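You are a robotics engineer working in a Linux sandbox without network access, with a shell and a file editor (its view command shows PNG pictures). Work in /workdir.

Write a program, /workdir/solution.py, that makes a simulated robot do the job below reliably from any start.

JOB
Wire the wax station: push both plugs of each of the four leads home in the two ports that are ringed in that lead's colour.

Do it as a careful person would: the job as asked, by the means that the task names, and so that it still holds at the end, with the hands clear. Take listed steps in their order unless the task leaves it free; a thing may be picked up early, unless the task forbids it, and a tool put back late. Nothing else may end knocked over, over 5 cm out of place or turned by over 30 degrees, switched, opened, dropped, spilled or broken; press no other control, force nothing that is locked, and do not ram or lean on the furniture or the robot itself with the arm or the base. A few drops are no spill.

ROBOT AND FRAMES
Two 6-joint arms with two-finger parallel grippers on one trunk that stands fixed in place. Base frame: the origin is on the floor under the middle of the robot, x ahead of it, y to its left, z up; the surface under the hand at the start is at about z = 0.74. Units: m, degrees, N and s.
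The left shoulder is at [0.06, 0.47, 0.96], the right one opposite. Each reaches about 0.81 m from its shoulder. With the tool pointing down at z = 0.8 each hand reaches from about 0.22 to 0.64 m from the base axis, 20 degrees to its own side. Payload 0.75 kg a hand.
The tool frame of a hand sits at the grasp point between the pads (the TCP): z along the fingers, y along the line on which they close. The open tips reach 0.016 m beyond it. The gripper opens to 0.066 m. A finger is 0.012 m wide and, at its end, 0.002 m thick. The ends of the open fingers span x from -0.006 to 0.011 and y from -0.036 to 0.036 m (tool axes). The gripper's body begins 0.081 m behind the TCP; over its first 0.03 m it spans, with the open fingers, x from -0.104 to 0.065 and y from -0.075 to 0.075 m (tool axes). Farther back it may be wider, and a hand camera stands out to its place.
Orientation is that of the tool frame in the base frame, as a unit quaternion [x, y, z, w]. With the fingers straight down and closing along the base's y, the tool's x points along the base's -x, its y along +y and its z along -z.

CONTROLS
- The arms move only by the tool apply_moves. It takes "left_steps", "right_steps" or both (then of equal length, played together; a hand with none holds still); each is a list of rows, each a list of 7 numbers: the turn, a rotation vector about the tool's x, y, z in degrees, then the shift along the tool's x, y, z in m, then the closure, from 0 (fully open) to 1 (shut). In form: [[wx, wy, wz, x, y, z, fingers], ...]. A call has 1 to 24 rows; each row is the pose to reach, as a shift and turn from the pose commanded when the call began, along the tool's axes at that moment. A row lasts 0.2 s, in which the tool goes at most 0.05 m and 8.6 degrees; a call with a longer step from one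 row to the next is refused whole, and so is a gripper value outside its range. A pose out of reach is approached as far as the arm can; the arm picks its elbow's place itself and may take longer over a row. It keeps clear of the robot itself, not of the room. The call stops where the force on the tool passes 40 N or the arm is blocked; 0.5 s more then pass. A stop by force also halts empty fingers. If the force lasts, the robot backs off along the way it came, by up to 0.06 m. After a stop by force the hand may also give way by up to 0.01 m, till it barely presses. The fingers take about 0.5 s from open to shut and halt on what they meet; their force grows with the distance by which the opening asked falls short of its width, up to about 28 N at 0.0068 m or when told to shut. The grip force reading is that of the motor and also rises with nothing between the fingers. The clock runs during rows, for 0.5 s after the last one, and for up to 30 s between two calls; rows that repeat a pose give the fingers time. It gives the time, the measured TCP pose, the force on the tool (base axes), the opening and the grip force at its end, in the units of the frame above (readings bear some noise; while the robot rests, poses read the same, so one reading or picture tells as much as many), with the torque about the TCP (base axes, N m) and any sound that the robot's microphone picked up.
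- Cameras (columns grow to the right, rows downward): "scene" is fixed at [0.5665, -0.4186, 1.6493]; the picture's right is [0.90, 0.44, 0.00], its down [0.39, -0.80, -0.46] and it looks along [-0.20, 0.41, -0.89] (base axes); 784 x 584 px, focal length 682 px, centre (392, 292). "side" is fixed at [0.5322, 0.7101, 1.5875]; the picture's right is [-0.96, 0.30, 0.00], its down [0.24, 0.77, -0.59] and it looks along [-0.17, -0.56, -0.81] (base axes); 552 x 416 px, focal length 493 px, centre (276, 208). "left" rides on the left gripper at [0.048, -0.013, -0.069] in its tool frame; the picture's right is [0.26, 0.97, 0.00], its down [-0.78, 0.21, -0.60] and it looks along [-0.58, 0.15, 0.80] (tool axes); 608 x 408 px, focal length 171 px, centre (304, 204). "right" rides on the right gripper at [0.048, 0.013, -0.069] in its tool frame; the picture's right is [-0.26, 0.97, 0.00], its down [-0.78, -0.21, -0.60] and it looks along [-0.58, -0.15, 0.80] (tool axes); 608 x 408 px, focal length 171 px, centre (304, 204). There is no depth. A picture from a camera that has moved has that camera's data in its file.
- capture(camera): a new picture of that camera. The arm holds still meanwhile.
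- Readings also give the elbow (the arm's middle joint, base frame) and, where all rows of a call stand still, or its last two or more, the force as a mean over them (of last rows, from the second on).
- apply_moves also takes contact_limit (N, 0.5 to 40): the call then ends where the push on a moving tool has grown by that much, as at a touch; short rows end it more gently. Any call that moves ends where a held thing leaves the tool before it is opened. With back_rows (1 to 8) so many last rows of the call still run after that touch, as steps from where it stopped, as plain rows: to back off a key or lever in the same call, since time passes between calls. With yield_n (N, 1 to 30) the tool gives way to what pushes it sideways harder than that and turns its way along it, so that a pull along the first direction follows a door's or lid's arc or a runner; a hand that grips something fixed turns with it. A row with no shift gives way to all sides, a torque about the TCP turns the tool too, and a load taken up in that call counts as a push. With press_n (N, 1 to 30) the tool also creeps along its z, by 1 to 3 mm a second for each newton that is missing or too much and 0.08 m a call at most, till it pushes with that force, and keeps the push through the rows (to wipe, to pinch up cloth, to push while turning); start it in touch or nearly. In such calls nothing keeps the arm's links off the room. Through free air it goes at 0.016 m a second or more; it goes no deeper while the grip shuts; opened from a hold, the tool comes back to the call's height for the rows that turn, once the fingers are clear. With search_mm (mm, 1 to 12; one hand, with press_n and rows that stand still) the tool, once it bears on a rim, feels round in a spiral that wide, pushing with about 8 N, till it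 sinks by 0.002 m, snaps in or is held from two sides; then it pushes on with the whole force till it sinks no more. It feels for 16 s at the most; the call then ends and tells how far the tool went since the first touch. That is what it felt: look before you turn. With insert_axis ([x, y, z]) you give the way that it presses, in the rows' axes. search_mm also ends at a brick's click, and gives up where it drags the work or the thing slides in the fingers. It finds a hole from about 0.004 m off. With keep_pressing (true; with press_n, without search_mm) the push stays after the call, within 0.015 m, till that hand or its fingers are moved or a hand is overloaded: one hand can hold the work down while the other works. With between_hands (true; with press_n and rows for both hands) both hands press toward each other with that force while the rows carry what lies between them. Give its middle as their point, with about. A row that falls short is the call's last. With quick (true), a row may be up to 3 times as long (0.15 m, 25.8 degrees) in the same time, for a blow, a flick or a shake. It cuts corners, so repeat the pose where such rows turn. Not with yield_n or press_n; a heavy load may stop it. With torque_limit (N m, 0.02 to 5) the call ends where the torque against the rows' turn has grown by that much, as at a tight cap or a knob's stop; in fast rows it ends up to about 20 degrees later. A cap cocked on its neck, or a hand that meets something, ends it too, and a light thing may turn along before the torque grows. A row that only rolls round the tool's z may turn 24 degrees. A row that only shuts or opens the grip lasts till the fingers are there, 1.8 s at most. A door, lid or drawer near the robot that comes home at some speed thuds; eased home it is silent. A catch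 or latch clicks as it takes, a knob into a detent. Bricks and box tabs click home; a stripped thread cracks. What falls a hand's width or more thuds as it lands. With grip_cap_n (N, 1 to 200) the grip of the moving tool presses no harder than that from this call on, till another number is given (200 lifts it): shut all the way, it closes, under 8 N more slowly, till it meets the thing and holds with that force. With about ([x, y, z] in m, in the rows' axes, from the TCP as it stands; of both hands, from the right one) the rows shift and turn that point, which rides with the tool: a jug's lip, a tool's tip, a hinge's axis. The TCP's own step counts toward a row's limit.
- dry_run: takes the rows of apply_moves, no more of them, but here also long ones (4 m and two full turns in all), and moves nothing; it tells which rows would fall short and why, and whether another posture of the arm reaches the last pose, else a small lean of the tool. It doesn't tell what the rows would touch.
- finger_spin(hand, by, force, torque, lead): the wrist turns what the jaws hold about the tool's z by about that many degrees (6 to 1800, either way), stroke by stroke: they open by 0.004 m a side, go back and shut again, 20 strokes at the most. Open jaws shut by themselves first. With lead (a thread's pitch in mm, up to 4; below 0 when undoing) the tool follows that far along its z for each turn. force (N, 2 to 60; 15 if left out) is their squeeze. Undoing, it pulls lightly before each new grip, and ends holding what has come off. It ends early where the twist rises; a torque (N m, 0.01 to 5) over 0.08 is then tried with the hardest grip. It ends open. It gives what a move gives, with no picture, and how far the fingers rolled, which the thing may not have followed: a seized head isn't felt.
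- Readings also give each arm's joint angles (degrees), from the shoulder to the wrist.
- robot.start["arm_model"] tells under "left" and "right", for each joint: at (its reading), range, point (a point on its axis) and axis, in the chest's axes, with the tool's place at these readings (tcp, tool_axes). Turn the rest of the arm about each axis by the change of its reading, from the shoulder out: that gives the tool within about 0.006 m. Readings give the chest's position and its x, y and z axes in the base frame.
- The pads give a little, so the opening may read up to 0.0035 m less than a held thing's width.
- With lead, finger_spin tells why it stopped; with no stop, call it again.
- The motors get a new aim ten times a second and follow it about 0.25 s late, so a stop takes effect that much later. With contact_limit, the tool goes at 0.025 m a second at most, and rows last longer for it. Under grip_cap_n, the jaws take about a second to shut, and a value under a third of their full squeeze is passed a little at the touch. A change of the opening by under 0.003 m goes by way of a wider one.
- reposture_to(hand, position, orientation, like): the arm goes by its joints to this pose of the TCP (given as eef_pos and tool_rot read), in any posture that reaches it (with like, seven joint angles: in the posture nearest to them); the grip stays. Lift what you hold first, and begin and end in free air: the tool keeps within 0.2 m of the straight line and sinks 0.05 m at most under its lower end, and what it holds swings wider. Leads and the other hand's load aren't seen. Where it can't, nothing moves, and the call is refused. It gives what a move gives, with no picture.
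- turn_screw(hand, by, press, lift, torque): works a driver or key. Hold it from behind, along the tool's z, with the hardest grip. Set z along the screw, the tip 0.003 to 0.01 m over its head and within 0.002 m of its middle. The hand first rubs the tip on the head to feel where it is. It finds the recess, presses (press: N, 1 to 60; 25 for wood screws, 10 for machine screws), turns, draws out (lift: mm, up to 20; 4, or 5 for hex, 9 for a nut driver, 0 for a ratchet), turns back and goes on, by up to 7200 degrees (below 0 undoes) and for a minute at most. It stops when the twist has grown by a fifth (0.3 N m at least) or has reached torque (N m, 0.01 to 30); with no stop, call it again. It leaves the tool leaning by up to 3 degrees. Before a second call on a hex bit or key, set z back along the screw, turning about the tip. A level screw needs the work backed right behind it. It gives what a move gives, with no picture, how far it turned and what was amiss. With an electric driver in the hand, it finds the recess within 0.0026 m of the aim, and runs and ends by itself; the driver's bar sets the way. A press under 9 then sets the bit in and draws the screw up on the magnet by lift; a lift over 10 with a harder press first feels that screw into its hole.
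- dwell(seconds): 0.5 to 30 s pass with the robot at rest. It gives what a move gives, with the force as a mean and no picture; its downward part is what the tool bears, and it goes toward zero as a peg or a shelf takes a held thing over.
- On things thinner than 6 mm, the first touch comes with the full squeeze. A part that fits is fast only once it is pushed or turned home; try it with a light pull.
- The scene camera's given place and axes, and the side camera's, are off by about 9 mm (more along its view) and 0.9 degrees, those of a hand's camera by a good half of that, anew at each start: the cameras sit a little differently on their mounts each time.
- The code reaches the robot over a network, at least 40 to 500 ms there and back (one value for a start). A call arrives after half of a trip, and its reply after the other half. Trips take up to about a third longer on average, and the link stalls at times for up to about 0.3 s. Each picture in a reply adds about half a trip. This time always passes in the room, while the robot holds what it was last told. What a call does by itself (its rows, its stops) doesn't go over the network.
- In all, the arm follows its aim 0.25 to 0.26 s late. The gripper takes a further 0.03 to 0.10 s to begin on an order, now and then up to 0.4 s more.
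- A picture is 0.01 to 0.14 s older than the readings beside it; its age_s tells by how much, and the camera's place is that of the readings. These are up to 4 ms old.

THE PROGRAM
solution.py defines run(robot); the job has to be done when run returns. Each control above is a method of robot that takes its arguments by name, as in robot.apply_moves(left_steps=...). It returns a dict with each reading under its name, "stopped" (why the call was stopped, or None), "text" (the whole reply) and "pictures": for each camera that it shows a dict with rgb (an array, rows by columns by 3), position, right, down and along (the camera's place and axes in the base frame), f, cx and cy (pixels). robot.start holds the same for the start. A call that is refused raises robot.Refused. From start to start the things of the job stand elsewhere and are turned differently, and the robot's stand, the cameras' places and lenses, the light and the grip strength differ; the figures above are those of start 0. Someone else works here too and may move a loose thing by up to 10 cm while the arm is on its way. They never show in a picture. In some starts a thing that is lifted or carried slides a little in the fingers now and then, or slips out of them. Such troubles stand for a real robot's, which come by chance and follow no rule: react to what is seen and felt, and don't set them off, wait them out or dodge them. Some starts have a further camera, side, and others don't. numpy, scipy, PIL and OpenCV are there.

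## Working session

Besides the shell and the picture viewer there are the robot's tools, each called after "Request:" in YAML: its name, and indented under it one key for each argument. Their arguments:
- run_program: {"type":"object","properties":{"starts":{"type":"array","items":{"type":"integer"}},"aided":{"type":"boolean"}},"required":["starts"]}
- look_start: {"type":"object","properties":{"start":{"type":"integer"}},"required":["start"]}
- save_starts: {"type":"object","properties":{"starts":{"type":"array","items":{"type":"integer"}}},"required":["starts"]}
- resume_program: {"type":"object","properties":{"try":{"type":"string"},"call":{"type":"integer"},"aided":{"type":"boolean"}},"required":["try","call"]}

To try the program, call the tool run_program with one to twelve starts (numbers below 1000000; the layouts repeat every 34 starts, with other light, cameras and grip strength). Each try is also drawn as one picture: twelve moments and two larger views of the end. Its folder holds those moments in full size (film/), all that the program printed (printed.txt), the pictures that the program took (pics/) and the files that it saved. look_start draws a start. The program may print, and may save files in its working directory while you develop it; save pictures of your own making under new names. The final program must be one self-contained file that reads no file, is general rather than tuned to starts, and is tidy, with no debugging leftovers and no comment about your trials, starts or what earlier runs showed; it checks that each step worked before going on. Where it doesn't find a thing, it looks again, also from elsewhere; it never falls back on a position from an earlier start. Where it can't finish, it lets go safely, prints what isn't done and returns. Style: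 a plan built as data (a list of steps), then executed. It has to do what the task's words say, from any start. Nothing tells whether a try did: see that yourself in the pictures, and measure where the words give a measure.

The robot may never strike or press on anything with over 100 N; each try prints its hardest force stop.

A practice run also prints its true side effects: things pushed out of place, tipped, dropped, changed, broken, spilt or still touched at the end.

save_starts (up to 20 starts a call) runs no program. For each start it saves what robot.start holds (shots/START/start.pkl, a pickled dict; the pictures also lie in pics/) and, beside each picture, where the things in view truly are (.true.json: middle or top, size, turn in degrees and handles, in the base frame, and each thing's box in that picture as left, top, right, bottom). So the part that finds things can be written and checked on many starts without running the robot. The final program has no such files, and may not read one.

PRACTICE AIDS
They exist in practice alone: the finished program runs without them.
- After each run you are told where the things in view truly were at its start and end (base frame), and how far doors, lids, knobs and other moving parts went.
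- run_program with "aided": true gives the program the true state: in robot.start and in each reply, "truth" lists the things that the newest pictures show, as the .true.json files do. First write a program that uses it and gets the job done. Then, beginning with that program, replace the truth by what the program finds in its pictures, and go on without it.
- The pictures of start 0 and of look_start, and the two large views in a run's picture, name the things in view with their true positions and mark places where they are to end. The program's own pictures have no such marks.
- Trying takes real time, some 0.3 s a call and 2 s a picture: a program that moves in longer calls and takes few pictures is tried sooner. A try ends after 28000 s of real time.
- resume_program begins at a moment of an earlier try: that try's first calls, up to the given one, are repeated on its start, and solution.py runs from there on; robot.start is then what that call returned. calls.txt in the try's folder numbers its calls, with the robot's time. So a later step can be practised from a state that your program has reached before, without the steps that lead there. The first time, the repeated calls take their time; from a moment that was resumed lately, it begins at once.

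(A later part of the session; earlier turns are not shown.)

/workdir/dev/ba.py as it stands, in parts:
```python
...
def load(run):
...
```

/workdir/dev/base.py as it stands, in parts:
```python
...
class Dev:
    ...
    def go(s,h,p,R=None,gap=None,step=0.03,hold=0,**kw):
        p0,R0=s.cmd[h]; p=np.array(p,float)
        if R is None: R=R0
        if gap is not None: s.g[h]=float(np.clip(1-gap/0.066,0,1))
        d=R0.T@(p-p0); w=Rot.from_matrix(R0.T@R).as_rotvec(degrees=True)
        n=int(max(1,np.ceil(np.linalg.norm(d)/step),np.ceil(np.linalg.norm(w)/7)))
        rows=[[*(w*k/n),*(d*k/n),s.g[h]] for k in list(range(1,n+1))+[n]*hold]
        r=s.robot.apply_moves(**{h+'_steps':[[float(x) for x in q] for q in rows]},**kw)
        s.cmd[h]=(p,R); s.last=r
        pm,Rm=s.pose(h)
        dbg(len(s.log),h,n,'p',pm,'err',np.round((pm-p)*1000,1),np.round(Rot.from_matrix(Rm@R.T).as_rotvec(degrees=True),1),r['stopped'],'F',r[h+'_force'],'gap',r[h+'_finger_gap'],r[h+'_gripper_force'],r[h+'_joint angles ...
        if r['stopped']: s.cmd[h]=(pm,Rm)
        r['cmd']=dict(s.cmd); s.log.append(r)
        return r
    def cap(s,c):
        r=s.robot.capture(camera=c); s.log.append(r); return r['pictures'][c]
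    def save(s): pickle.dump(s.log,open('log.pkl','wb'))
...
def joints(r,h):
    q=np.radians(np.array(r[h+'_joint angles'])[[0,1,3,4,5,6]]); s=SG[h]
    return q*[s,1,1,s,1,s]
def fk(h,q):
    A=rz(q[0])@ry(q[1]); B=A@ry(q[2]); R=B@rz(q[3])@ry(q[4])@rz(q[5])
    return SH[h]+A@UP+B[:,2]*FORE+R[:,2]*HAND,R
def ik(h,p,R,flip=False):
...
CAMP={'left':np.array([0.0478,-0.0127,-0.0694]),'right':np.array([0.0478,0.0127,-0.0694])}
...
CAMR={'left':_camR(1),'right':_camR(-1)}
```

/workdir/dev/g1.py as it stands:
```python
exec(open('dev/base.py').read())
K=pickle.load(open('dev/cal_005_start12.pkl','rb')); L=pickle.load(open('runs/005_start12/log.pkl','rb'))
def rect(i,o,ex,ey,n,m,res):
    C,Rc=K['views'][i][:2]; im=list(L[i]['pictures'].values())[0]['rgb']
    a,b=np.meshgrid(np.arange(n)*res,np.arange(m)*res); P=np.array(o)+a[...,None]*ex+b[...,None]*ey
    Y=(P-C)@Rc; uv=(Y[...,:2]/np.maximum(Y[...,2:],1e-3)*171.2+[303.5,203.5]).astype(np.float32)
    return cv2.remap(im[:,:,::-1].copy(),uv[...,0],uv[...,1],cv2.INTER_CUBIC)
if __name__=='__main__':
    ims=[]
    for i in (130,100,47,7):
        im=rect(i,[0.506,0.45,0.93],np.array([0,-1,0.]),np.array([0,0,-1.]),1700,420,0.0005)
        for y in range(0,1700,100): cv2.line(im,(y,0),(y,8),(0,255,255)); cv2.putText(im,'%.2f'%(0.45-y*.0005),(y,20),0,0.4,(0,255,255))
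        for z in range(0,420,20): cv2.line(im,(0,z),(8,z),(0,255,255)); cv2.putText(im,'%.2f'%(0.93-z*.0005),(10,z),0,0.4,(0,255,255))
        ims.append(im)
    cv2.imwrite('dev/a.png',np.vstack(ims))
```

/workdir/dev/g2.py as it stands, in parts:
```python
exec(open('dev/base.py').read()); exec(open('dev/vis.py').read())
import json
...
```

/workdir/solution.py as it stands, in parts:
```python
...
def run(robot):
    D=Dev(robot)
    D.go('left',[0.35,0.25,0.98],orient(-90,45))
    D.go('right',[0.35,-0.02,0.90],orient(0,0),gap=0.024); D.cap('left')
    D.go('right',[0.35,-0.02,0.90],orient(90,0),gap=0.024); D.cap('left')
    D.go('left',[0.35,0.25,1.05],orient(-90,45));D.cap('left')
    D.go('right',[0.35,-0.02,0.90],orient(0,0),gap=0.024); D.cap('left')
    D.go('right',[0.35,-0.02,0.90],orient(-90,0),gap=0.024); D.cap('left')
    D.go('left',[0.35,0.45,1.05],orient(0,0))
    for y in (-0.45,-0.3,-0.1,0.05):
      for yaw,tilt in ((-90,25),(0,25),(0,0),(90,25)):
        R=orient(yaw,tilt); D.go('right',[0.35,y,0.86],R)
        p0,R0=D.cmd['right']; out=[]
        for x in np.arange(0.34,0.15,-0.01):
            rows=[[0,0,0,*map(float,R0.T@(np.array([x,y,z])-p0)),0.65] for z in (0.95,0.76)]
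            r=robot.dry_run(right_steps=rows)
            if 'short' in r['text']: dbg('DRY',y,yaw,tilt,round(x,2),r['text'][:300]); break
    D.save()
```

View /workdir/dev/a.png

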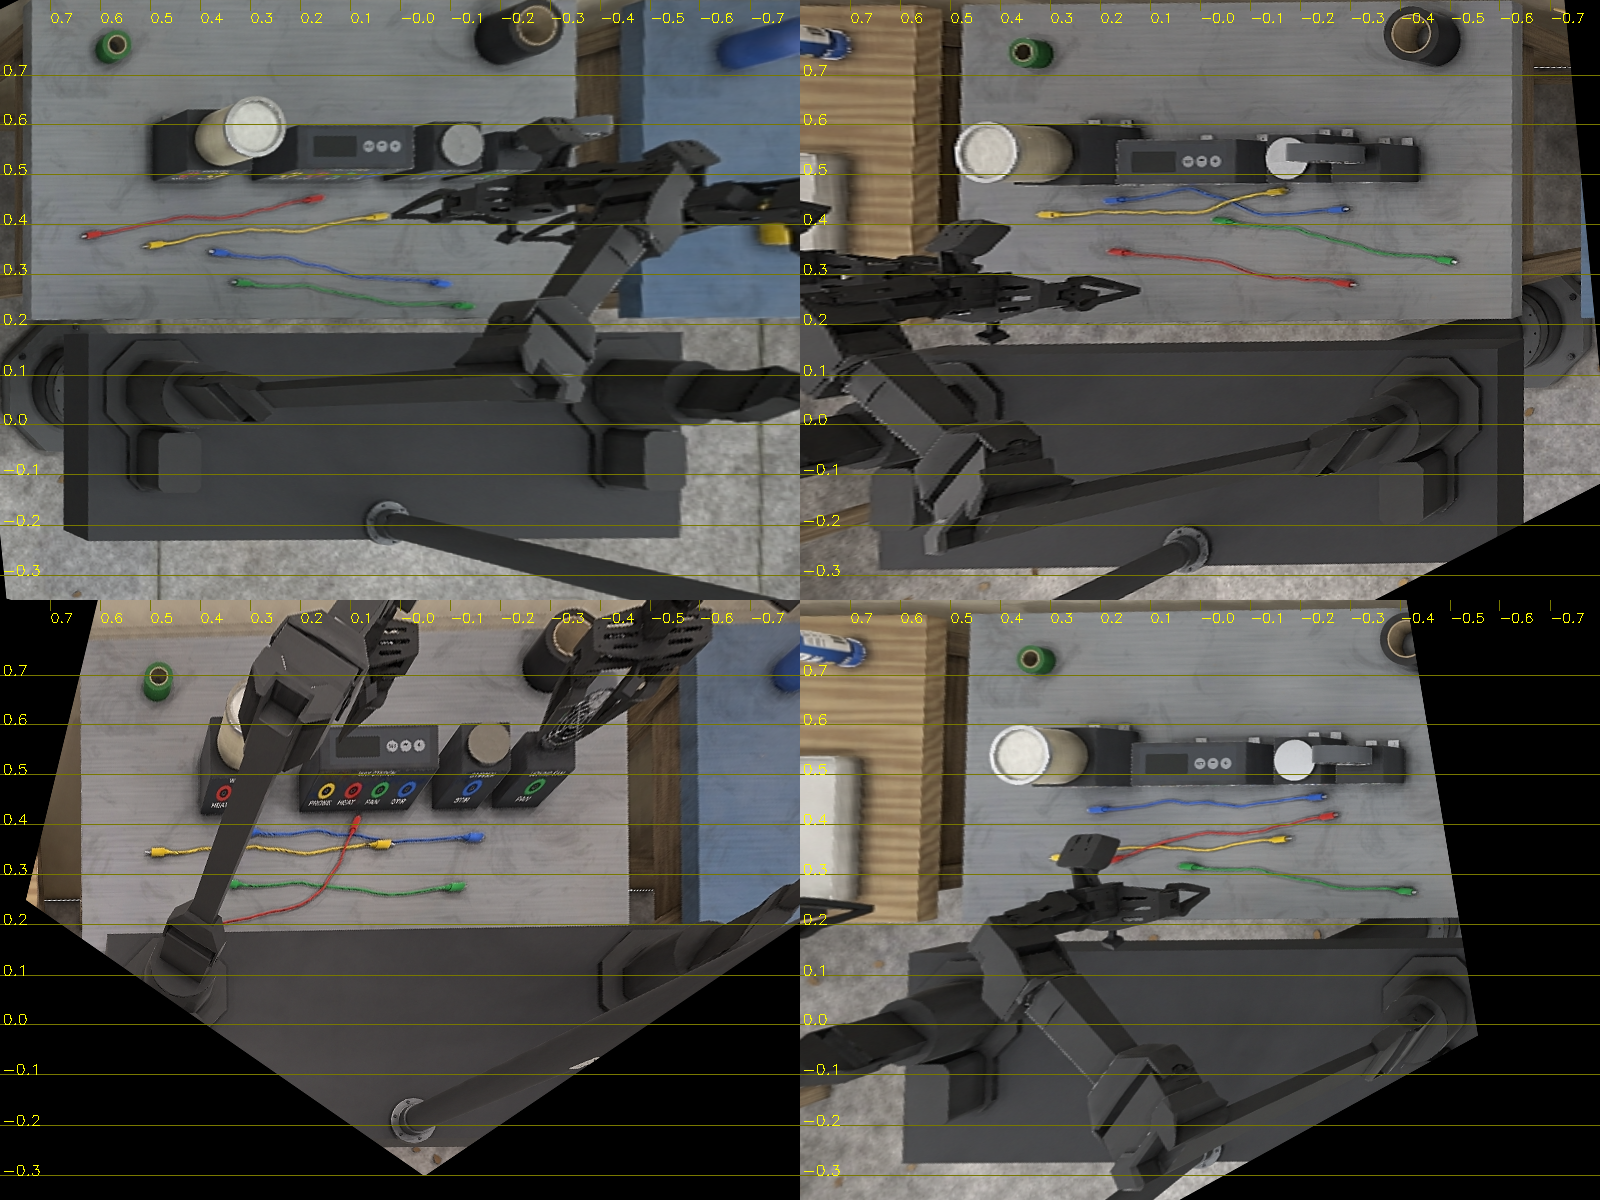

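Request:
run_program:
  starts: [0]

```text
start 0: the program crashed; ended at 34 s after 50 calls; force stops 0; side effects: none; picture: runs/006_start0/film.png
truly, at the start (base frame, m): green lead middle [0.321, 0.029, 0.744]; green plug middle [0.278, 0.269, 0.746], turned -179.0 degrees; green plug middle [0.398, -0.204, 0.746], turned 14.0 degrees; red lead middle [0.345, 0.239, 0.744]; red plug middle [0.336, 0.484, 0.746], turned 180.0 degrees; red plug middle [0.38, -0.003, 0.746], turned 12.0 degrees; blue lead middle [0.399, -0.028, 0.742]; blue plug middle [0.376, 0.216, 0.746], turned -178.0 degrees; blue plug middle [0.423, -0.273, 0.746], turned 7.0 degrees; yellow lead middle [0.328, 0.042, 0.742]; yellow plug middle [0.357, 0.281, 0.746], turned 8.0 degrees; yellow plug middle [0.308, -0.197, 0.746], turned 155.0 degrees
truly, at the end (base frame, m): green lead middle [0.321, 0.029, 0.744]; green plug middle [0.278, 0.269, 0.746], turned -179.0 degrees; green plug middle [0.398, -0.204, 0.746], turned 14.0 degrees; red lead middle [0.345, 0.239, 0.744]; red plug middle [0.336, 0.484, 0.746], turned 180.0 degrees; red plug middle [0.38, -0.003, 0.746], turned 12.0 degrees; blue lead middle [0.399, -0.028, 0.742]; blue plug middle [0.376, 0.216, 0.746], turned -178.0 degrees; blue plug middle [0.423, -0.273, 0.746], turned 7.0 degrees; yellow lead middle [0.328, 0.042, 0.742]; yellow plug middle [0.357, 0.281, 0.746], turned 8.0 degrees; yellow plug middle [0.308, -0.197, 0.746], turned 155.0 degrees
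Traceback (most recent call last):
  File "solution.py", line 71, in run
    R=orient(yaw,tilt); D.go('right',[0.35,y,0.86],R)
                        ~~~~^^^^^^^^^^^^^^^^^^^^^^^^^
  File "solution.py", line 25, in go
    r=s.robot.apply_moves(**{h+'_steps':[[float(x) for x in q] for q in rows]},**kw)
Refused: the rows must be a list of 1 to 24 entries
```

```bash
cd /workdir; python3 - <<'E'
for f in ('dev/base.py','solution.py'):
    s=open(f).read()
    s=s.replace("        rows=[[*(w*k/n),*(d*k/n),s.g[h]]","        if n>24:\n            s.go(h,(p0+p)/2,R0@Rot.from_rotvec(w/2,degrees=True).as_matrix()); return s.go(h,p,R)\n        rows=[[*(w*k/n),*(d*k/n),s.g[h]]")
    s=s.replace("((-90,25),(0,25),(0,0),(90,25))","((-90,25),(0,25),(90,25),(0,0))")
    open(f,'w').write(s)
E
```

```text
(no output)
```

Request:
run_program:
  starts: [0]

```text
start 0: the program ran to its end; ended at 79 s after 191 calls; force stops 0; side effects: none; picture: runs/007_start0/film.png
truly, at the start (base frame, m): green lead middle [0.321, 0.029, 0.744]; green plug middle [0.278, 0.269, 0.746], turned -179.0 degrees; green plug middle [0.398, -0.204, 0.746], turned 14.0 degrees; red lead middle [0.345, 0.239, 0.744]; red plug middle [0.336, 0.484, 0.746], turned 180.0 degrees; red plug middle [0.38, -0.003, 0.746], turned 12.0 degrees; blue lead middle [0.399, -0.028, 0.742]; blue plug middle [0.376, 0.216, 0.746], turned -178.0 degrees; blue plug middle [0.423, -0.273, 0.746], turned 7.0 degrees; yellow lead middle [0.328, 0.042, 0.742]; yellow plug middle [0.357, 0.281, 0.746], turned 8.0 degrees; yellow plug middle [0.308, -0.197, 0.746], turned 155.0 degrees
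truly, at the end (base frame, m): green lead middle [0.321, 0.029, 0.744]; green plug middle [0.278, 0.269, 0.746], turned -179.0 degrees; green plug middle [0.398, -0.204, 0.746], turned 14.0 degrees; red lead middle [0.345, 0.239, 0.744]; red plug middle [0.336, 0.484, 0.746], turned 180.0 degrees; red plug middle [0.38, -0.003, 0.746], turned 12.0 degrees; blue lead middle [0.399, -0.028, 0.742]; blue plug middle [0.376, 0.216, 0.746], turned -178.0 degrees; blue plug middle [0.423, -0.273, 0.746], turned 7.0 degrees; yellow lead middle [0.328, 0.042, 0.742]; yellow plug middle [0.357, 0.281, 0.746], turned 8.0 degrees; yellow plug middle [0.308, -0.197, 0.746], turned 155.0 degrees
```

```bash
cd /workdir; grep DRY runs/007_start0/dbg.txt | cut -c1-220; cat > dev/g3.py <<'E'
exec(open('dev/base.py').read())
K=pickle.load(open('dev/cal_005_start0.pkl','rb'))['d']; L=pickle.load(open('runs/007_start0/log.pkl','rb'))
off=K['off'].reshape(2,6); cam=K['cam'].reshape(2,6)
ims=[]
for i in (3,5,7,9):
    r=L[i-1]
    p,R=fk('left',joints(r,'left')+off[0]); C=p+R@(CAMP['left']+cam[0,:3]); Rc=R@Rot.from_rotvec(cam[0,3:]).as_matrix()@CAMR['left']
    p2,R2=fk('right',joints(r,'right')+off[1])
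    ex=R2[:,0] if abs(R2[0,0])>0.7 else R2[:,1]
    a,b=np.meshgrid(np.arange(-0.13,0.13,0.0005),np.arange(-0.24,0.03,0.0005)); P=p2+a[...,None]*ex+b[...,None]*R2[:,2]
    Y=(P-C)@Rc; uv=(Y[...,:2]/np.maximum(Y[...,2:],1e-3)*171.2+[303.5,203.5]).astype(np.float32)
    im=cv2.remap(L[i]['pictures']['left']['rgb'][:,:,::-1].copy(),uv[...,0],uv[...,1],cv2.INTER_CUBIC)
    im=(255*(im/255.)**0.6).astype(np.uint8)
    for x in range(-12,13,2): u=int((x/100+.13)/.0005); cv2.line(im,(u,0),(u,540),(0,160,160)); cv2.putText(im,str(x),(u,12),0,0.4,(0,0,255))
    for z in range(-22,3,2): v=int((z/100+.24)/.0005); cv2.line(im,(0,v),(520,v),(0,160,160)); cv2.putText(im,str(z),(2,v),0,0.4,(0,0,255))
    ims.append(im)
cv2.imwrite('dev/a.png',cv2.resize(np.vstack([np.hstack(ims[:2]),np.hstack(ims[2:])]),None,fx=1.3,fy=1.3))
E
python3 dev/g3.py
```

```text
DRY -0.45 -90 25 0.25 right hand would fall short: row 2 (row 2: the arm would meet the robot's body; short by 0.015 m and 0.0 degrees; no clear posture reaches the last pose from here; it does with the tool turned by [0
DRY -0.45 0 25 0.34 right hand would fall short: row 2 (row 2: the arm can't take that pose from this posture; short by 0.052 m and 0.0 degrees; another posture of the arm reaches the last pose)
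DRY -0.45 90 25 0.25 right hand would fall short: row 2 (row 2: the arm would meet the robot's body; short by 0.013 m and 0.0 degrees; no clear posture reaches the last pose from here; it does with the tool turned by [-1
DRY -0.45 0 0 0.23 right hand would fall short: row 2 (row 2: the arm would meet the robot's body; short by 0.03 m and 0.0 degrees; no clear posture reaches the last pose from here; it does with the tool turned by [-11.0
DRY -0.3 -90 25 0.25 right hand would fall short: row 2 (row 2: the arm would meet the robot's body; short by 0.012 m and 0.0 degrees; no clear posture reaches the last pose from here; it does with the tool turned by [0.
DRY -0.3 0 25 0.26 right hand would fall short: row 2 (row 2: the arm would meet the robot's body; short by 0.03 m and 0.0 degrees; no clear posture reaches the last pose from here; it does with the tool turned by [-10.0
DRY -0.3 90 25 0.25 right hand would fall short: row 2 (row 2: the arm would meet the robot's body; short by 0.01 m and 0.0 degrees; no clear posture reaches the last pose from here; it does with the tool turned by [-15.
DRY -0.3 0 0 0.2 right hand would fall short: row 2 (row 2: the arm would meet the robot's body; short by 0.031 m and 0.0 degrees; no clear posture reaches the last pose from here; it does with the tool turned by [-11.0,
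DRY -0.1 -90 25 0.25 right hand would fall short: row 2 (row 2: the arm would meet the robot's body; short by 0.007 m and 0.0 degrees; no clear posture reaches the last pose from here; it does with the tool turned by [0.
DRY -0.1 0 25 0.26 right hand would fall short: row 2 (row 2: the arm would meet the robot's body; short by 0.027 m and 0.0 degrees; no clear posture reaches the last pose from here; it does with the tool turned by [-10.
DRY -0.1 90 25 0.25 right hand would fall short: row 2 (row 2: the arm would meet the robot's body; short by 0.006 m and 0.0 degrees; no clear posture reaches the last pose from here; it does with the tool turned by [-15
DRY -0.1 0 0 0.2 right hand would fall short: row 2 (row 2: the arm would meet the robot's body; short by 0.026 m and 0.0 degrees; no clear posture reaches the last pose from here; it does with the tool turned by [-11.0,
DRY 0.05 -90 25 0.34 right hand would fall short: row 1 (row 1: the arm is stretched; short by 0.069 m and 0.0 degrees; another posture of the arm reaches the last pose)
DRY 0.05 0 25 0.25 right hand would fall short: row 2 (row 2: the arm would meet the robot's body; short by 0.009 m and 0.0 degrees; no clear posture reaches the last pose from here; it does with the tool turned by [-14.
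DRY 0.05 90 25 0.19 right hand would fall short: row 2 (row 2: the arm would meet the robot's body; short by 0.026 m and 0.0 degrees; no clear posture reaches the last pose from here; it does with the tool turned by [-6.
DRY 0.05 0 0 0.2 right hand would fall short: row 2 (row 2: the arm would meet the robot's body; short by 0.007 m and 0.0 degrees; no clear posture reaches the last pose from here; it does with the tool turned by [-7.0, 
```

View /workdir/dev/a.png

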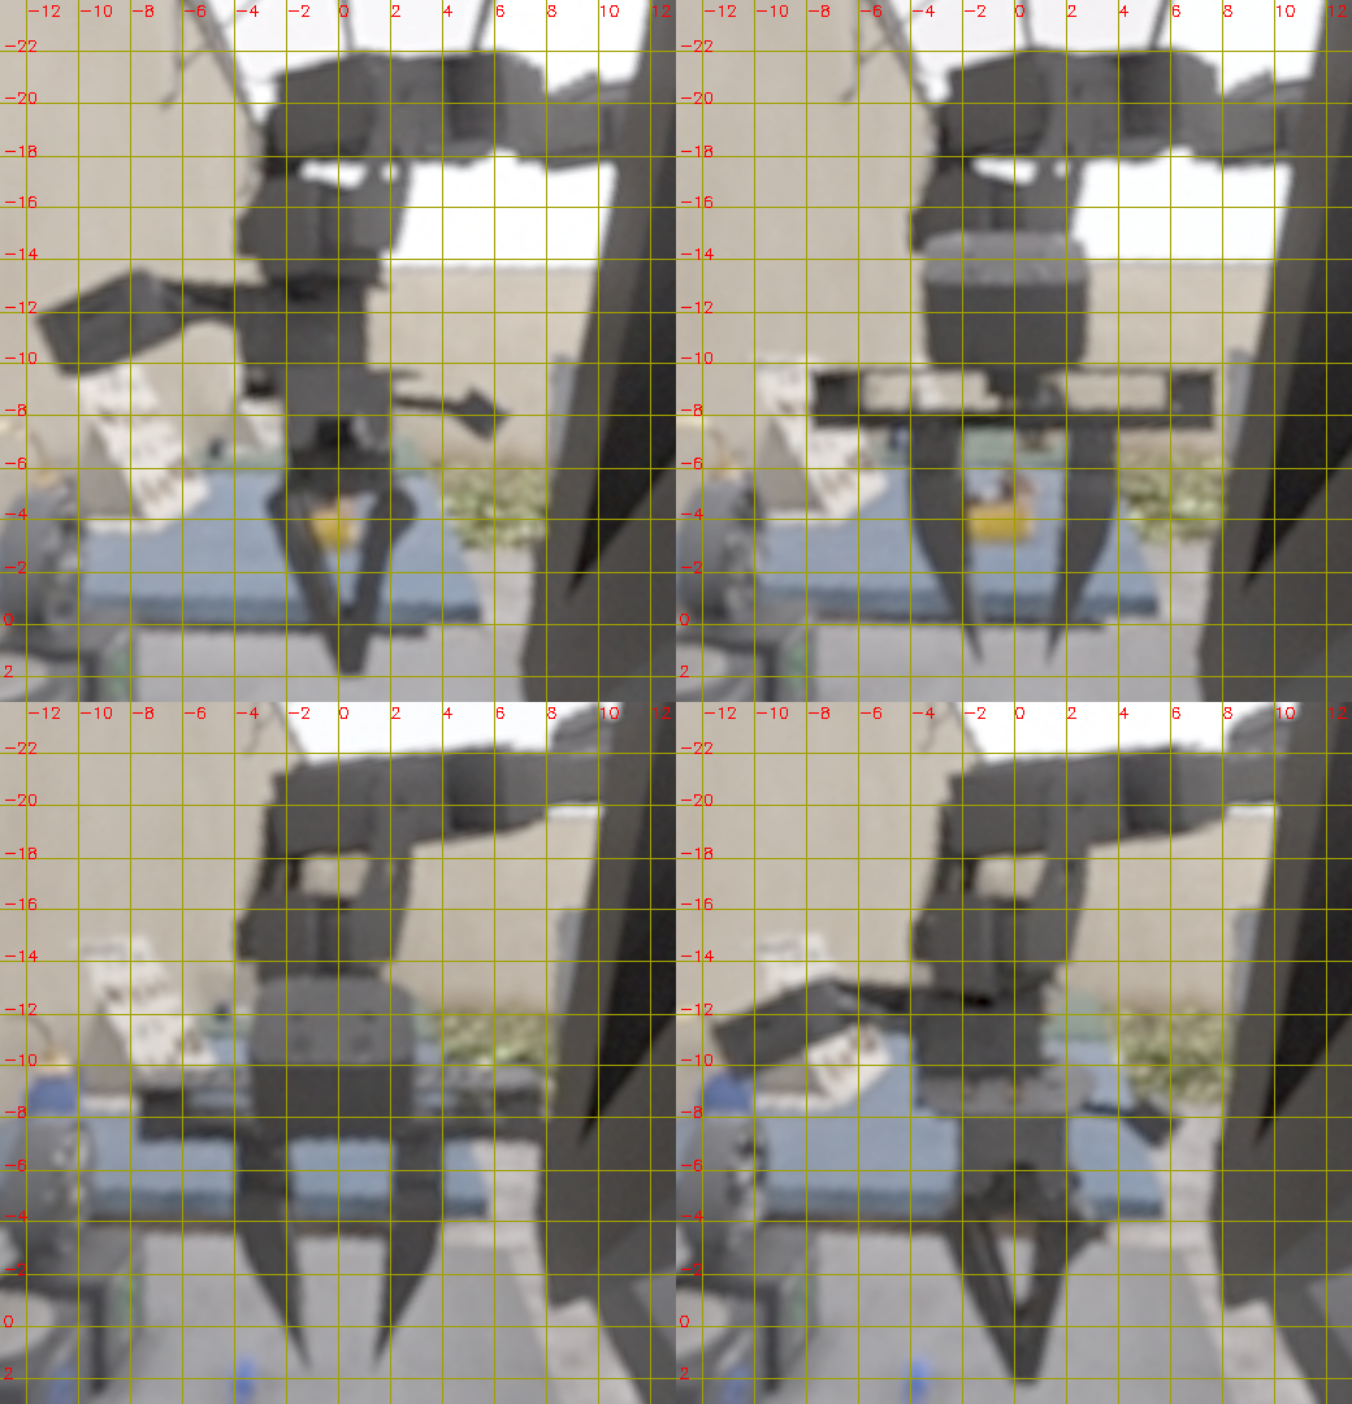

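```bash
cd /workdir; cat > dev/g4.py <<'E'
exec(open('dev/g1.py').read().split("if __name__")[0])
import json
T=[t for t in json.load(open('shots/12/pics/000_scene.true.json'))['things'] if 'plug' in t['name']]
ims=[]
for t in T:
    c=np.array(t['centre']); best=[]
    for i,(C,Rc,_,_) in K['views'].items():
        Y=(c-C)@Rc; uv=Y[:2]/Y[2]*171
        if Y[2]>0 and abs(uv[0])<230 and -165<uv[1]<-50: best.append((Y[2]/((C-c)[2]/np.linalg.norm(C-c)),i))
    if not best: continue
    i=min(best)[1]; print(t['name'],c,min(best),K['views'][i][0]-c)
    im=rect(i,[c[0]+0.02,c[1]+0.045,0.7825-0.042+0.0065],np.array([0,-1,0.]),np.array([-1,0,0.]),900,400,0.0001)
    for u in range(0,900,50): cv2.line(im,(u,0),(u,400),(255,255,255) if u!=450 else (0,0,0))
    for u in range(0,400,50): cv2.line(im,(0,u),(900,u),(255,255,255) if u!=200 else (0,0,0))
    ims.append(im)
while len(ims)%2: ims.append(0*im)
cv2.imwrite('dev/a.png',np.vstack([np.hstack(ims[i:i+2]) for i in range(0,len(ims),2)]))
E
python3 dev/g4.py
```

```text
green plug [0.238 0.184 0.746] (np.float64(0.3221669580818362), 130) [0.1282 0.238  0.1941]
green plug [ 0.239 -0.308  0.746] (np.float64(0.2621823519492897), 13) [0.1162 0.1799 0.214 ]
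red plug [0.294 0.408 0.746] (np.float64(0.16939706654680625), 122) [ 0.0491 -0.1268  0.1896]
red plug [ 0.307 -0.083  0.746] (np.float64(0.11679495684002729), 43) [-0.0128  0.0689  0.1166]
blue plug [0.424 0.161 0.747] (np.float64(0.13664420627179386), 92) [-0.0554  0.0242  0.1371]
blue plug [ 0.39  -0.33   0.746] (np.float64(0.15347076675154134), 9) [-0.0471 -0.0096  0.1964]
yellow plug [0.496 0.44  0.746] (np.float64(0.1548338255190954), 136) [-0.1002 -0.0475  0.1831]
yellow plug [ 0.395 -0.046  0.746] (np.float64(0.13936444728505448), 55) [-0.0734  0.0382  0.125 ]
```

View /workdir/dev/a.png

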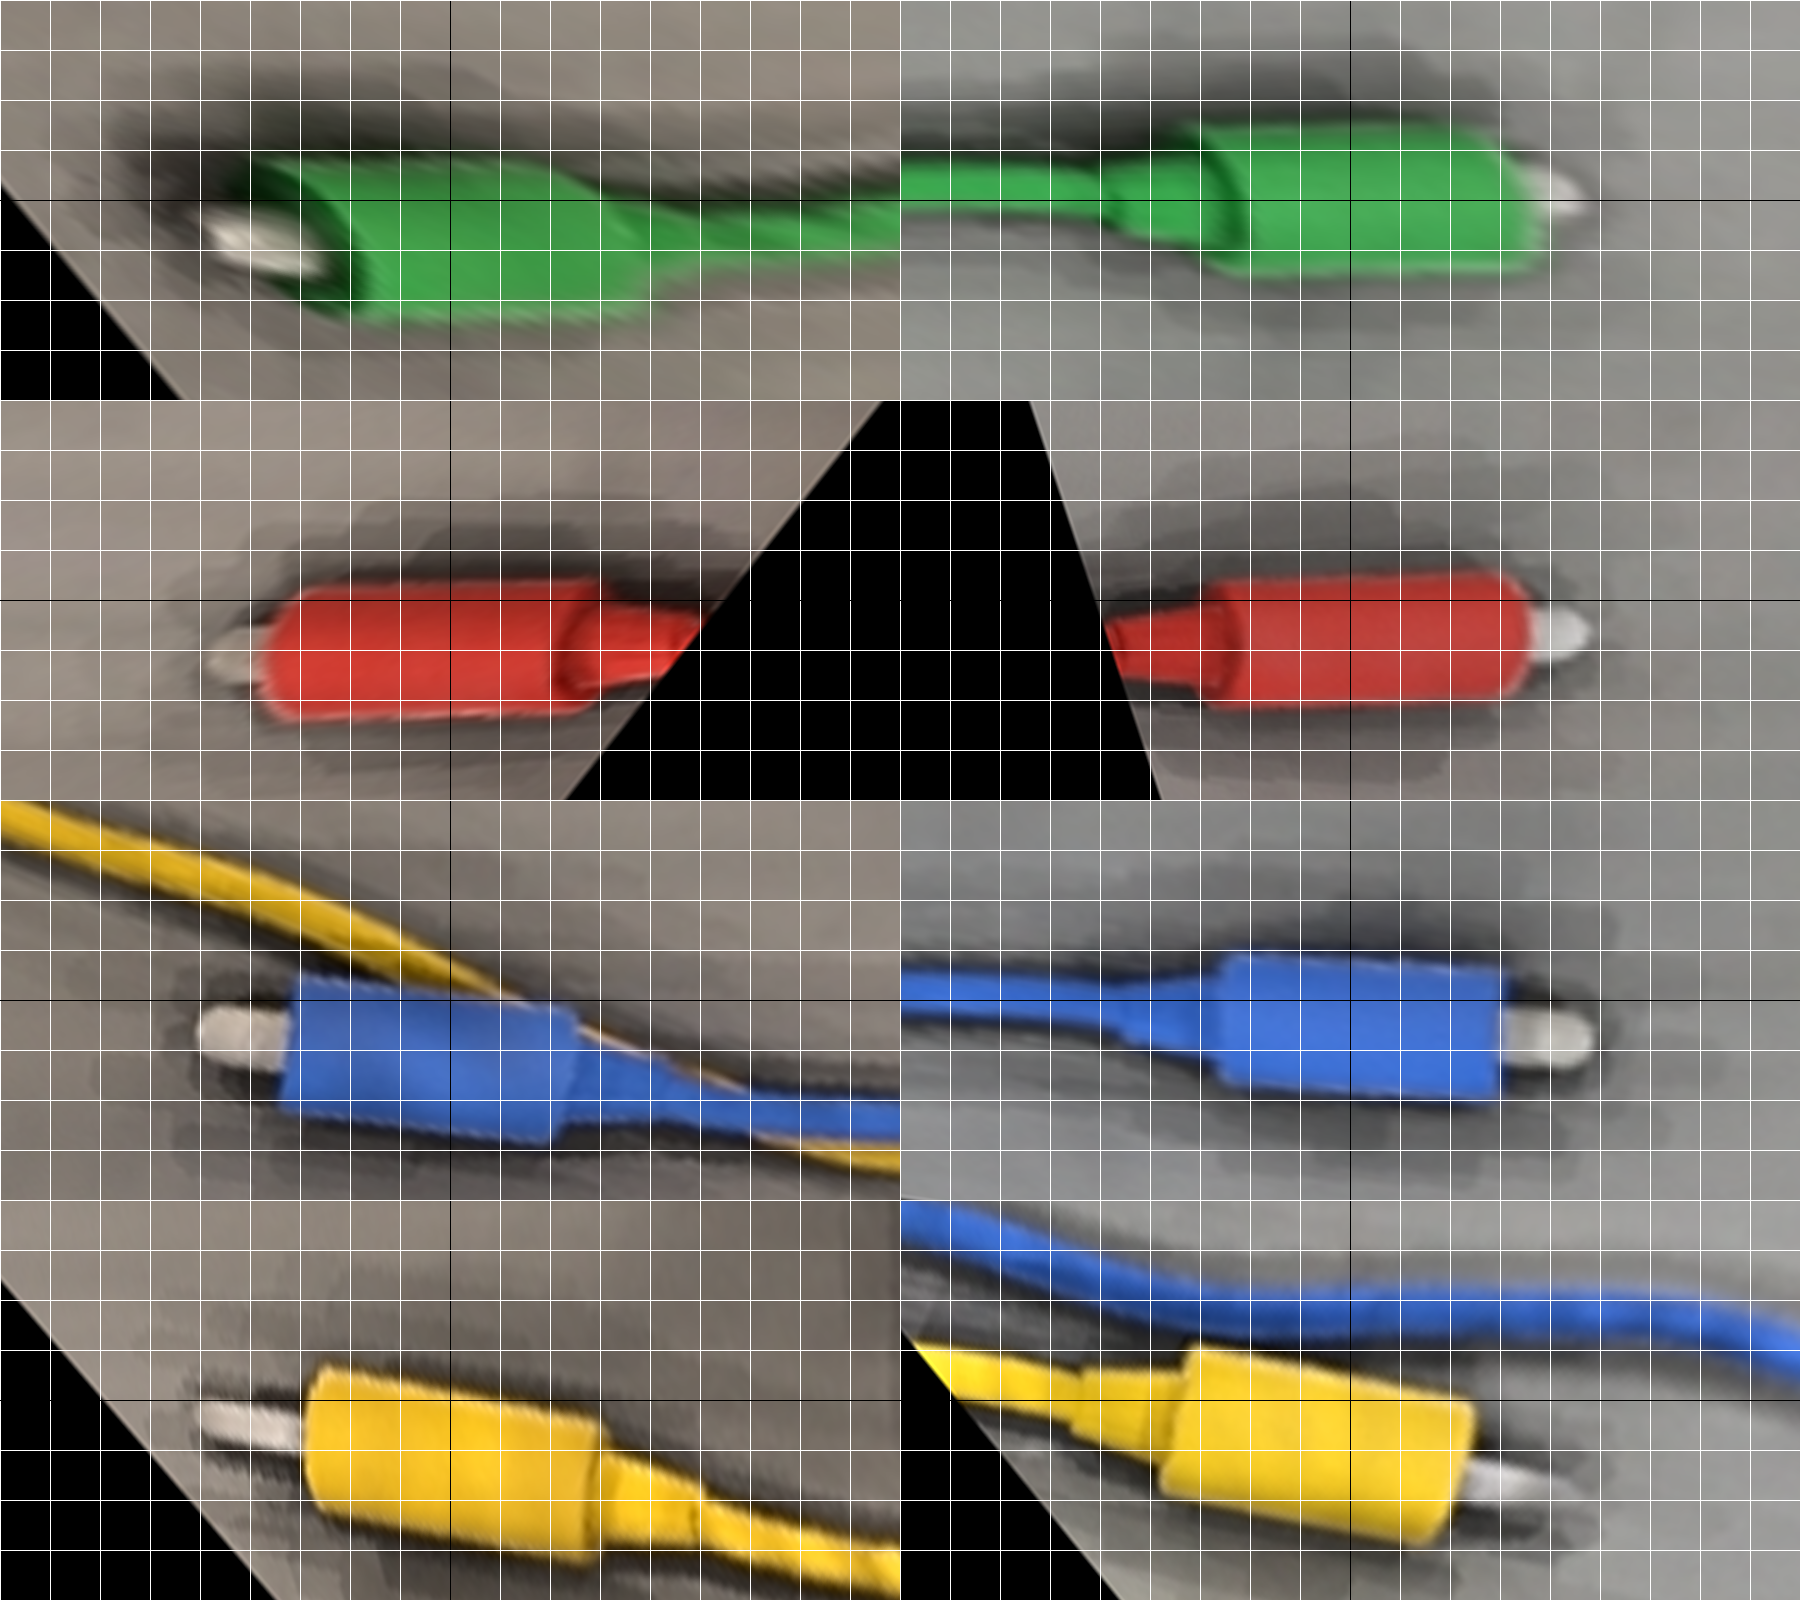

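```bash
cd /workdir; cat > dev/k4.py <<'E'
exec(open('dev/base.py').read())
import sys
run='005_start12'
L=pickle.load(open(f'runs/{run}/log.pkl','rb')); V=pickle.load(open(f'dev/V_{run}.pkl','rb'))
for h in ('left','right'):
    Ms=[];
    for v in V:
        if v['h']!=h: continue
        c=L[v['i']]['pictures'][h]; Rc=np.c_[c['right'],c['down'],c['along']]
        Ms.append(np.r_[v['R'].T@(c['position']-v['p'])*1000,Rot.from_matrix(v['R'].T@Rc@CAMR[h].T).as_rotvec(degrees=True)])
    Ms=np.array(Ms); print(h,Ms.mean(0),Ms.std(0))
    D=[]
    for v in V:
        if v['h']!=h: continue
        c=L[v['i']]['pictures'][h]; Rc=np.c_[c['right'],c['down'],c['along']]
        R=Rot.from_matrix(Rc@CAMR[h].T).as_matrix(); v['qc']=ik(h,c['position']-R@CAMP[h],R); v['qj']=joints(L[v['i']-1],h); v['qt']=v['q']
        D.append(np.degrees(np.r_[v['qc']-v['qj'],v['qt']-v['qj']]))
    print(np.mean(D,0),np.std(D,0))
for n,f in dict(c=lambda v:v['qc'],j=lambda v:v['qj'],m=lambda v:(v['qc']+v['qj']+v['qt'])/3).items():
    pickle.dump([dict(v,q=f(v)) for v in V],open(f'dev/V_x{n}.pkl','wb'))
E
python3 dev/k4.py; for n in c j m; do python3 dev/ba2.py x$n | grep -E -A1 'rms|^lag \[\['; done
```

```text
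left [ 47.7392 -12.3508 -69.2375   0.0279   0.0114  -0.1193] [0.4873 0.4212 0.2363 0.0912 0.0937 0.1097]
[ 0.1059 -0.0134  0.0751 -0.119  -0.0712  0.0257 -0.0039  0.0171 -0.0161  0.0148 -0.0098 -0.0482] [0.0543 0.0778 0.1383 0.1931 0.1519 0.2288 0.0384 0.0429 0.0705 0.0961 0.0773 0.109 ]
right [ 48.0739  12.4902 -69.8834   0.0054   0.0207  -0.0777] [0.4019 0.3975 0.3635 0.101  0.1149 0.1105]
[ 0.0331 -0.0975  0.1002 -0.0006  0.0608 -0.0134  0.0108  0.0032  0.0085 -0.0303 -0.0288  0.0607] [0.0337 0.0964 0.1572 0.1218 0.1575 0.1389 0.0397 0.0615 0.0848 0.0953 0.0878 0.1208]
['off', 'cam', 'lag'] rms [0.227, 0.242]
off [[-0.39  0.25 -0.19  1.28  1.46  0.45]
--
lag [[-0.01 -0.02 -0.02 -0.03 -0.01 -0.04]
 [-0.01 -0.01 -0.01 -0.01 -0.02 -0.02]]
['off', 'cam', 'lag'] rms [0.397, 0.456]
off [[-0.46  0.28  0.01  1.31  1.38  0.22]
--
lag [[0.01 0.   0.02 0.01 0.03 0.11]
 [0.01 0.02 0.04 0.08 0.03 0.07]]
['off', 'cam', 'lag'] rms [0.252, 0.289]
off [[-0.4   0.27 -0.07  1.27  1.42  0.34]
--
lag [[-0.   -0.    0.01  0.01  0.03  0.06]
 [ 0.    0.01  0.02  0.05  0.02  0.04]]
```

```bash
cd /workdir; cat > dev/k5.py <<'E'
exec(open('dev/base.py').read())
def jac(h,q):
    p,R=fk(h,q); J=np.zeros((6,6))
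    for j in range(6):
        d=q.copy(); d[j]+=1e-5; p2,R2=fk(h,d); J[:3,j]=(p2-p)/1e-5; J[3:,j]=Rot.from_matrix(R2@R.T).as_rotvec()/1e-5
    return J
for run in ('005_start0','005_start12'):
  L=pickle.load(open(f'runs/{run}/log.pkl','rb'))
  for h in ('left','right'):
    A=[];prev=None
    for i,r in enumerate(L[1:-1],1):
        if 'cmd' in r and h in L[i+1]['pictures']:
            c=L[i+1]['pictures'][h]; R=Rot.from_matrix(np.c_[c['right'],c['down'],c['along']]@CAMR[h].T).as_matrix(); q=ik(h,c['position']-R@CAMP[h],R)
            q=ik(h,np.array(r[h+'_eef_pos']),Rot.from_quat(r[h+'_tool_rot']).as_matrix())
            lag=ik(h,*r['cmd'][h])-q; tau=jac(h,q).T@np.r_[r[h+'_force'],r[h+'_torque']]; A.append(np.r_[np.degrees(lag),tau])
    A=np.array(A); print(run,h)
    for j in range(6):
        k,b=np.polyfit(A[:,6+j],A[:,j],1); print('  j',j,'deg/Nm %.3f b %.2f res %.3f'%(k,b,np.std(A[:,j]-k*A[:,6+j]-b)),'lag pct',np.percentile(A[:,j],[5,20,80,95]).round(2),'tau',np.percentile(A[:,6+j],[15,85]).round(2))
M={'left':[],'right':[]}
for s in range(34):
    d=pickle.load(open(f'shots/{s}/start.pkl','rb'))
    for h in M:
        m=d['arm_model'][h]; R=np.array(m['tool_axes']).T; c=d['pictures'][h]
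        M[h].append(np.r_[R.T@(c['position']-m['tcp']-[0,0,.96]),R.T@c['along'],R.T@c['right']])
for h in M: print(np.mean(M[h],0).round(5)*1000,np.std(M[h],0)*1000)
E
python3 dev/k5.py
```

```text
005_start0 left
  j 0 deg/Nm -0.191 b -0.03 res 0.301 lag pct [-0.38 -0.35  0.26  0.42] tau [-0.37  0.63]
  j 1 deg/Nm 0.086 b -0.31 res 0.688 lag pct [-1.26 -1.03  0.4   0.48] tau [-0.01  0.84]
  j 2 deg/Nm -0.265 b 0.16 res 0.265 lag pct [-0.57 -0.44  0.61  0.96] tau [-1.76  2.23]
  j 3 deg/Nm 0.179 b -0.05 res 0.407 lag pct [-0.78 -0.34  0.16  0.62] tau [-0.19  0.11]
  j 4 deg/Nm 0.068 b -0.13 res 0.260 lag pct [-0.62 -0.28  0.04  0.29] tau [-1.12  1.31]
  j 5 deg/Nm -4.573 b 0.02 res 0.354 lag pct [-0.52 -0.39  0.28  0.69] tau [-0.03  0.07]
005_start0 right
  j 0 deg/Nm -0.270 b -0.05 res 0.244 lag pct [-0.43 -0.33  0.29  0.38] tau [-0.7  0.5]
  j 1 deg/Nm -0.044 b -0.20 res 0.752 lag pct [-1.46 -1.05  0.47  0.67] tau [-0.3   1.13]
  j 2 deg/Nm -0.239 b 0.13 res 0.604 lag pct [-1.06 -0.7   0.71  1.05] tau [-1.83  2.49]
  j 3 deg/Nm -0.172 b -0.34 res 0.440 lag pct [-1.28 -0.63 -0.02  0.21] tau [-0.07  0.22]
  j 4 deg/Nm 0.081 b -0.07 res 0.420 lag pct [-0.88 -0.32  0.26  0.51] tau [-1.14  1.82]
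  j 5 deg/Nm -3.926 b 0.18 res 0.391 lag pct [-0.38 -0.18  0.59  0.86] tau [-0.06  0.05]
005_start12 left
  j 0 deg/Nm -0.237 b 0.04 res 0.247 lag pct [-0.37 -0.24  0.26  0.43] tau [-0.37  0.65]
  j 1 deg/Nm -0.387 b -0.14 res 0.675 lag pct [-1.32 -0.98  0.42  0.59] tau [0.02 0.86]
  j 2 deg/Nm -0.240 b 0.18 res 0.356 lag pct [-0.6  -0.44  0.59  0.97] tau [-1.68  2.04]
  j 3 deg/Nm 0.276 b 0.05 res 0.514 lag pct [-0.76 -0.32  0.49  0.69] tau [-0.17  0.13]
  j 4 deg/Nm 0.098 b -0.20 res 0.301 lag pct [-0.79 -0.44  0.05  0.25] tau [-1.13  1.25]
  j 5 deg/Nm -5.397 b -0.11 res 0.487 lag pct [-0.79 -0.71  0.25  1.07] tau [-0.06  0.08]
005_start12 right
  j 0 deg/Nm -0.253 b -0.01 res 0.236 lag pct [-0.31 -0.2   0.32  0.42] tau [-0.58  0.34]
  j 1 deg/Nm -0.279 b -0.13 res 0.737 lag pct [-1.5  -0.92  0.43  0.6 ] tau [-0.12  0.9 ]
  j 2 deg/Nm -0.155 b 0.18 res 0.658 lag pct [-0.84 -0.45  0.43  1.14] tau [-1.62  2.23]
  j 3 deg/Nm 0.113 b -0.15 res 0.496 lag pct [-1.15 -0.52  0.29  0.48] tau [-0.03  0.16]
  j 4 deg/Nm 0.040 b -0.07 res 0.429 lag pct [-0.82 -0.23  0.24  0.56] tau [-1.11  1.58]
  j 5 deg/Nm -5.764 b 0.19 res 0.401 lag pct [-0.59 -0.32  0.6   0.99] tau [-0.07  0.06]
[  47.77  -12.64  -69.24 -576.97  152.93  802.34  256.2   966.62   -0.02] [0.5303 0.5629 0.1183 0.6805 0.9844 0.5009 0.9504 0.2699 0.9701]
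[  47.92   12.74  -69.81 -577.08 -152.58  802.32 -255.77  966.74   -0.12] [0.6685 0.5249 0.2852 0.6673 0.9088 0.4884 0.9447 0.2595 0.9725]
```

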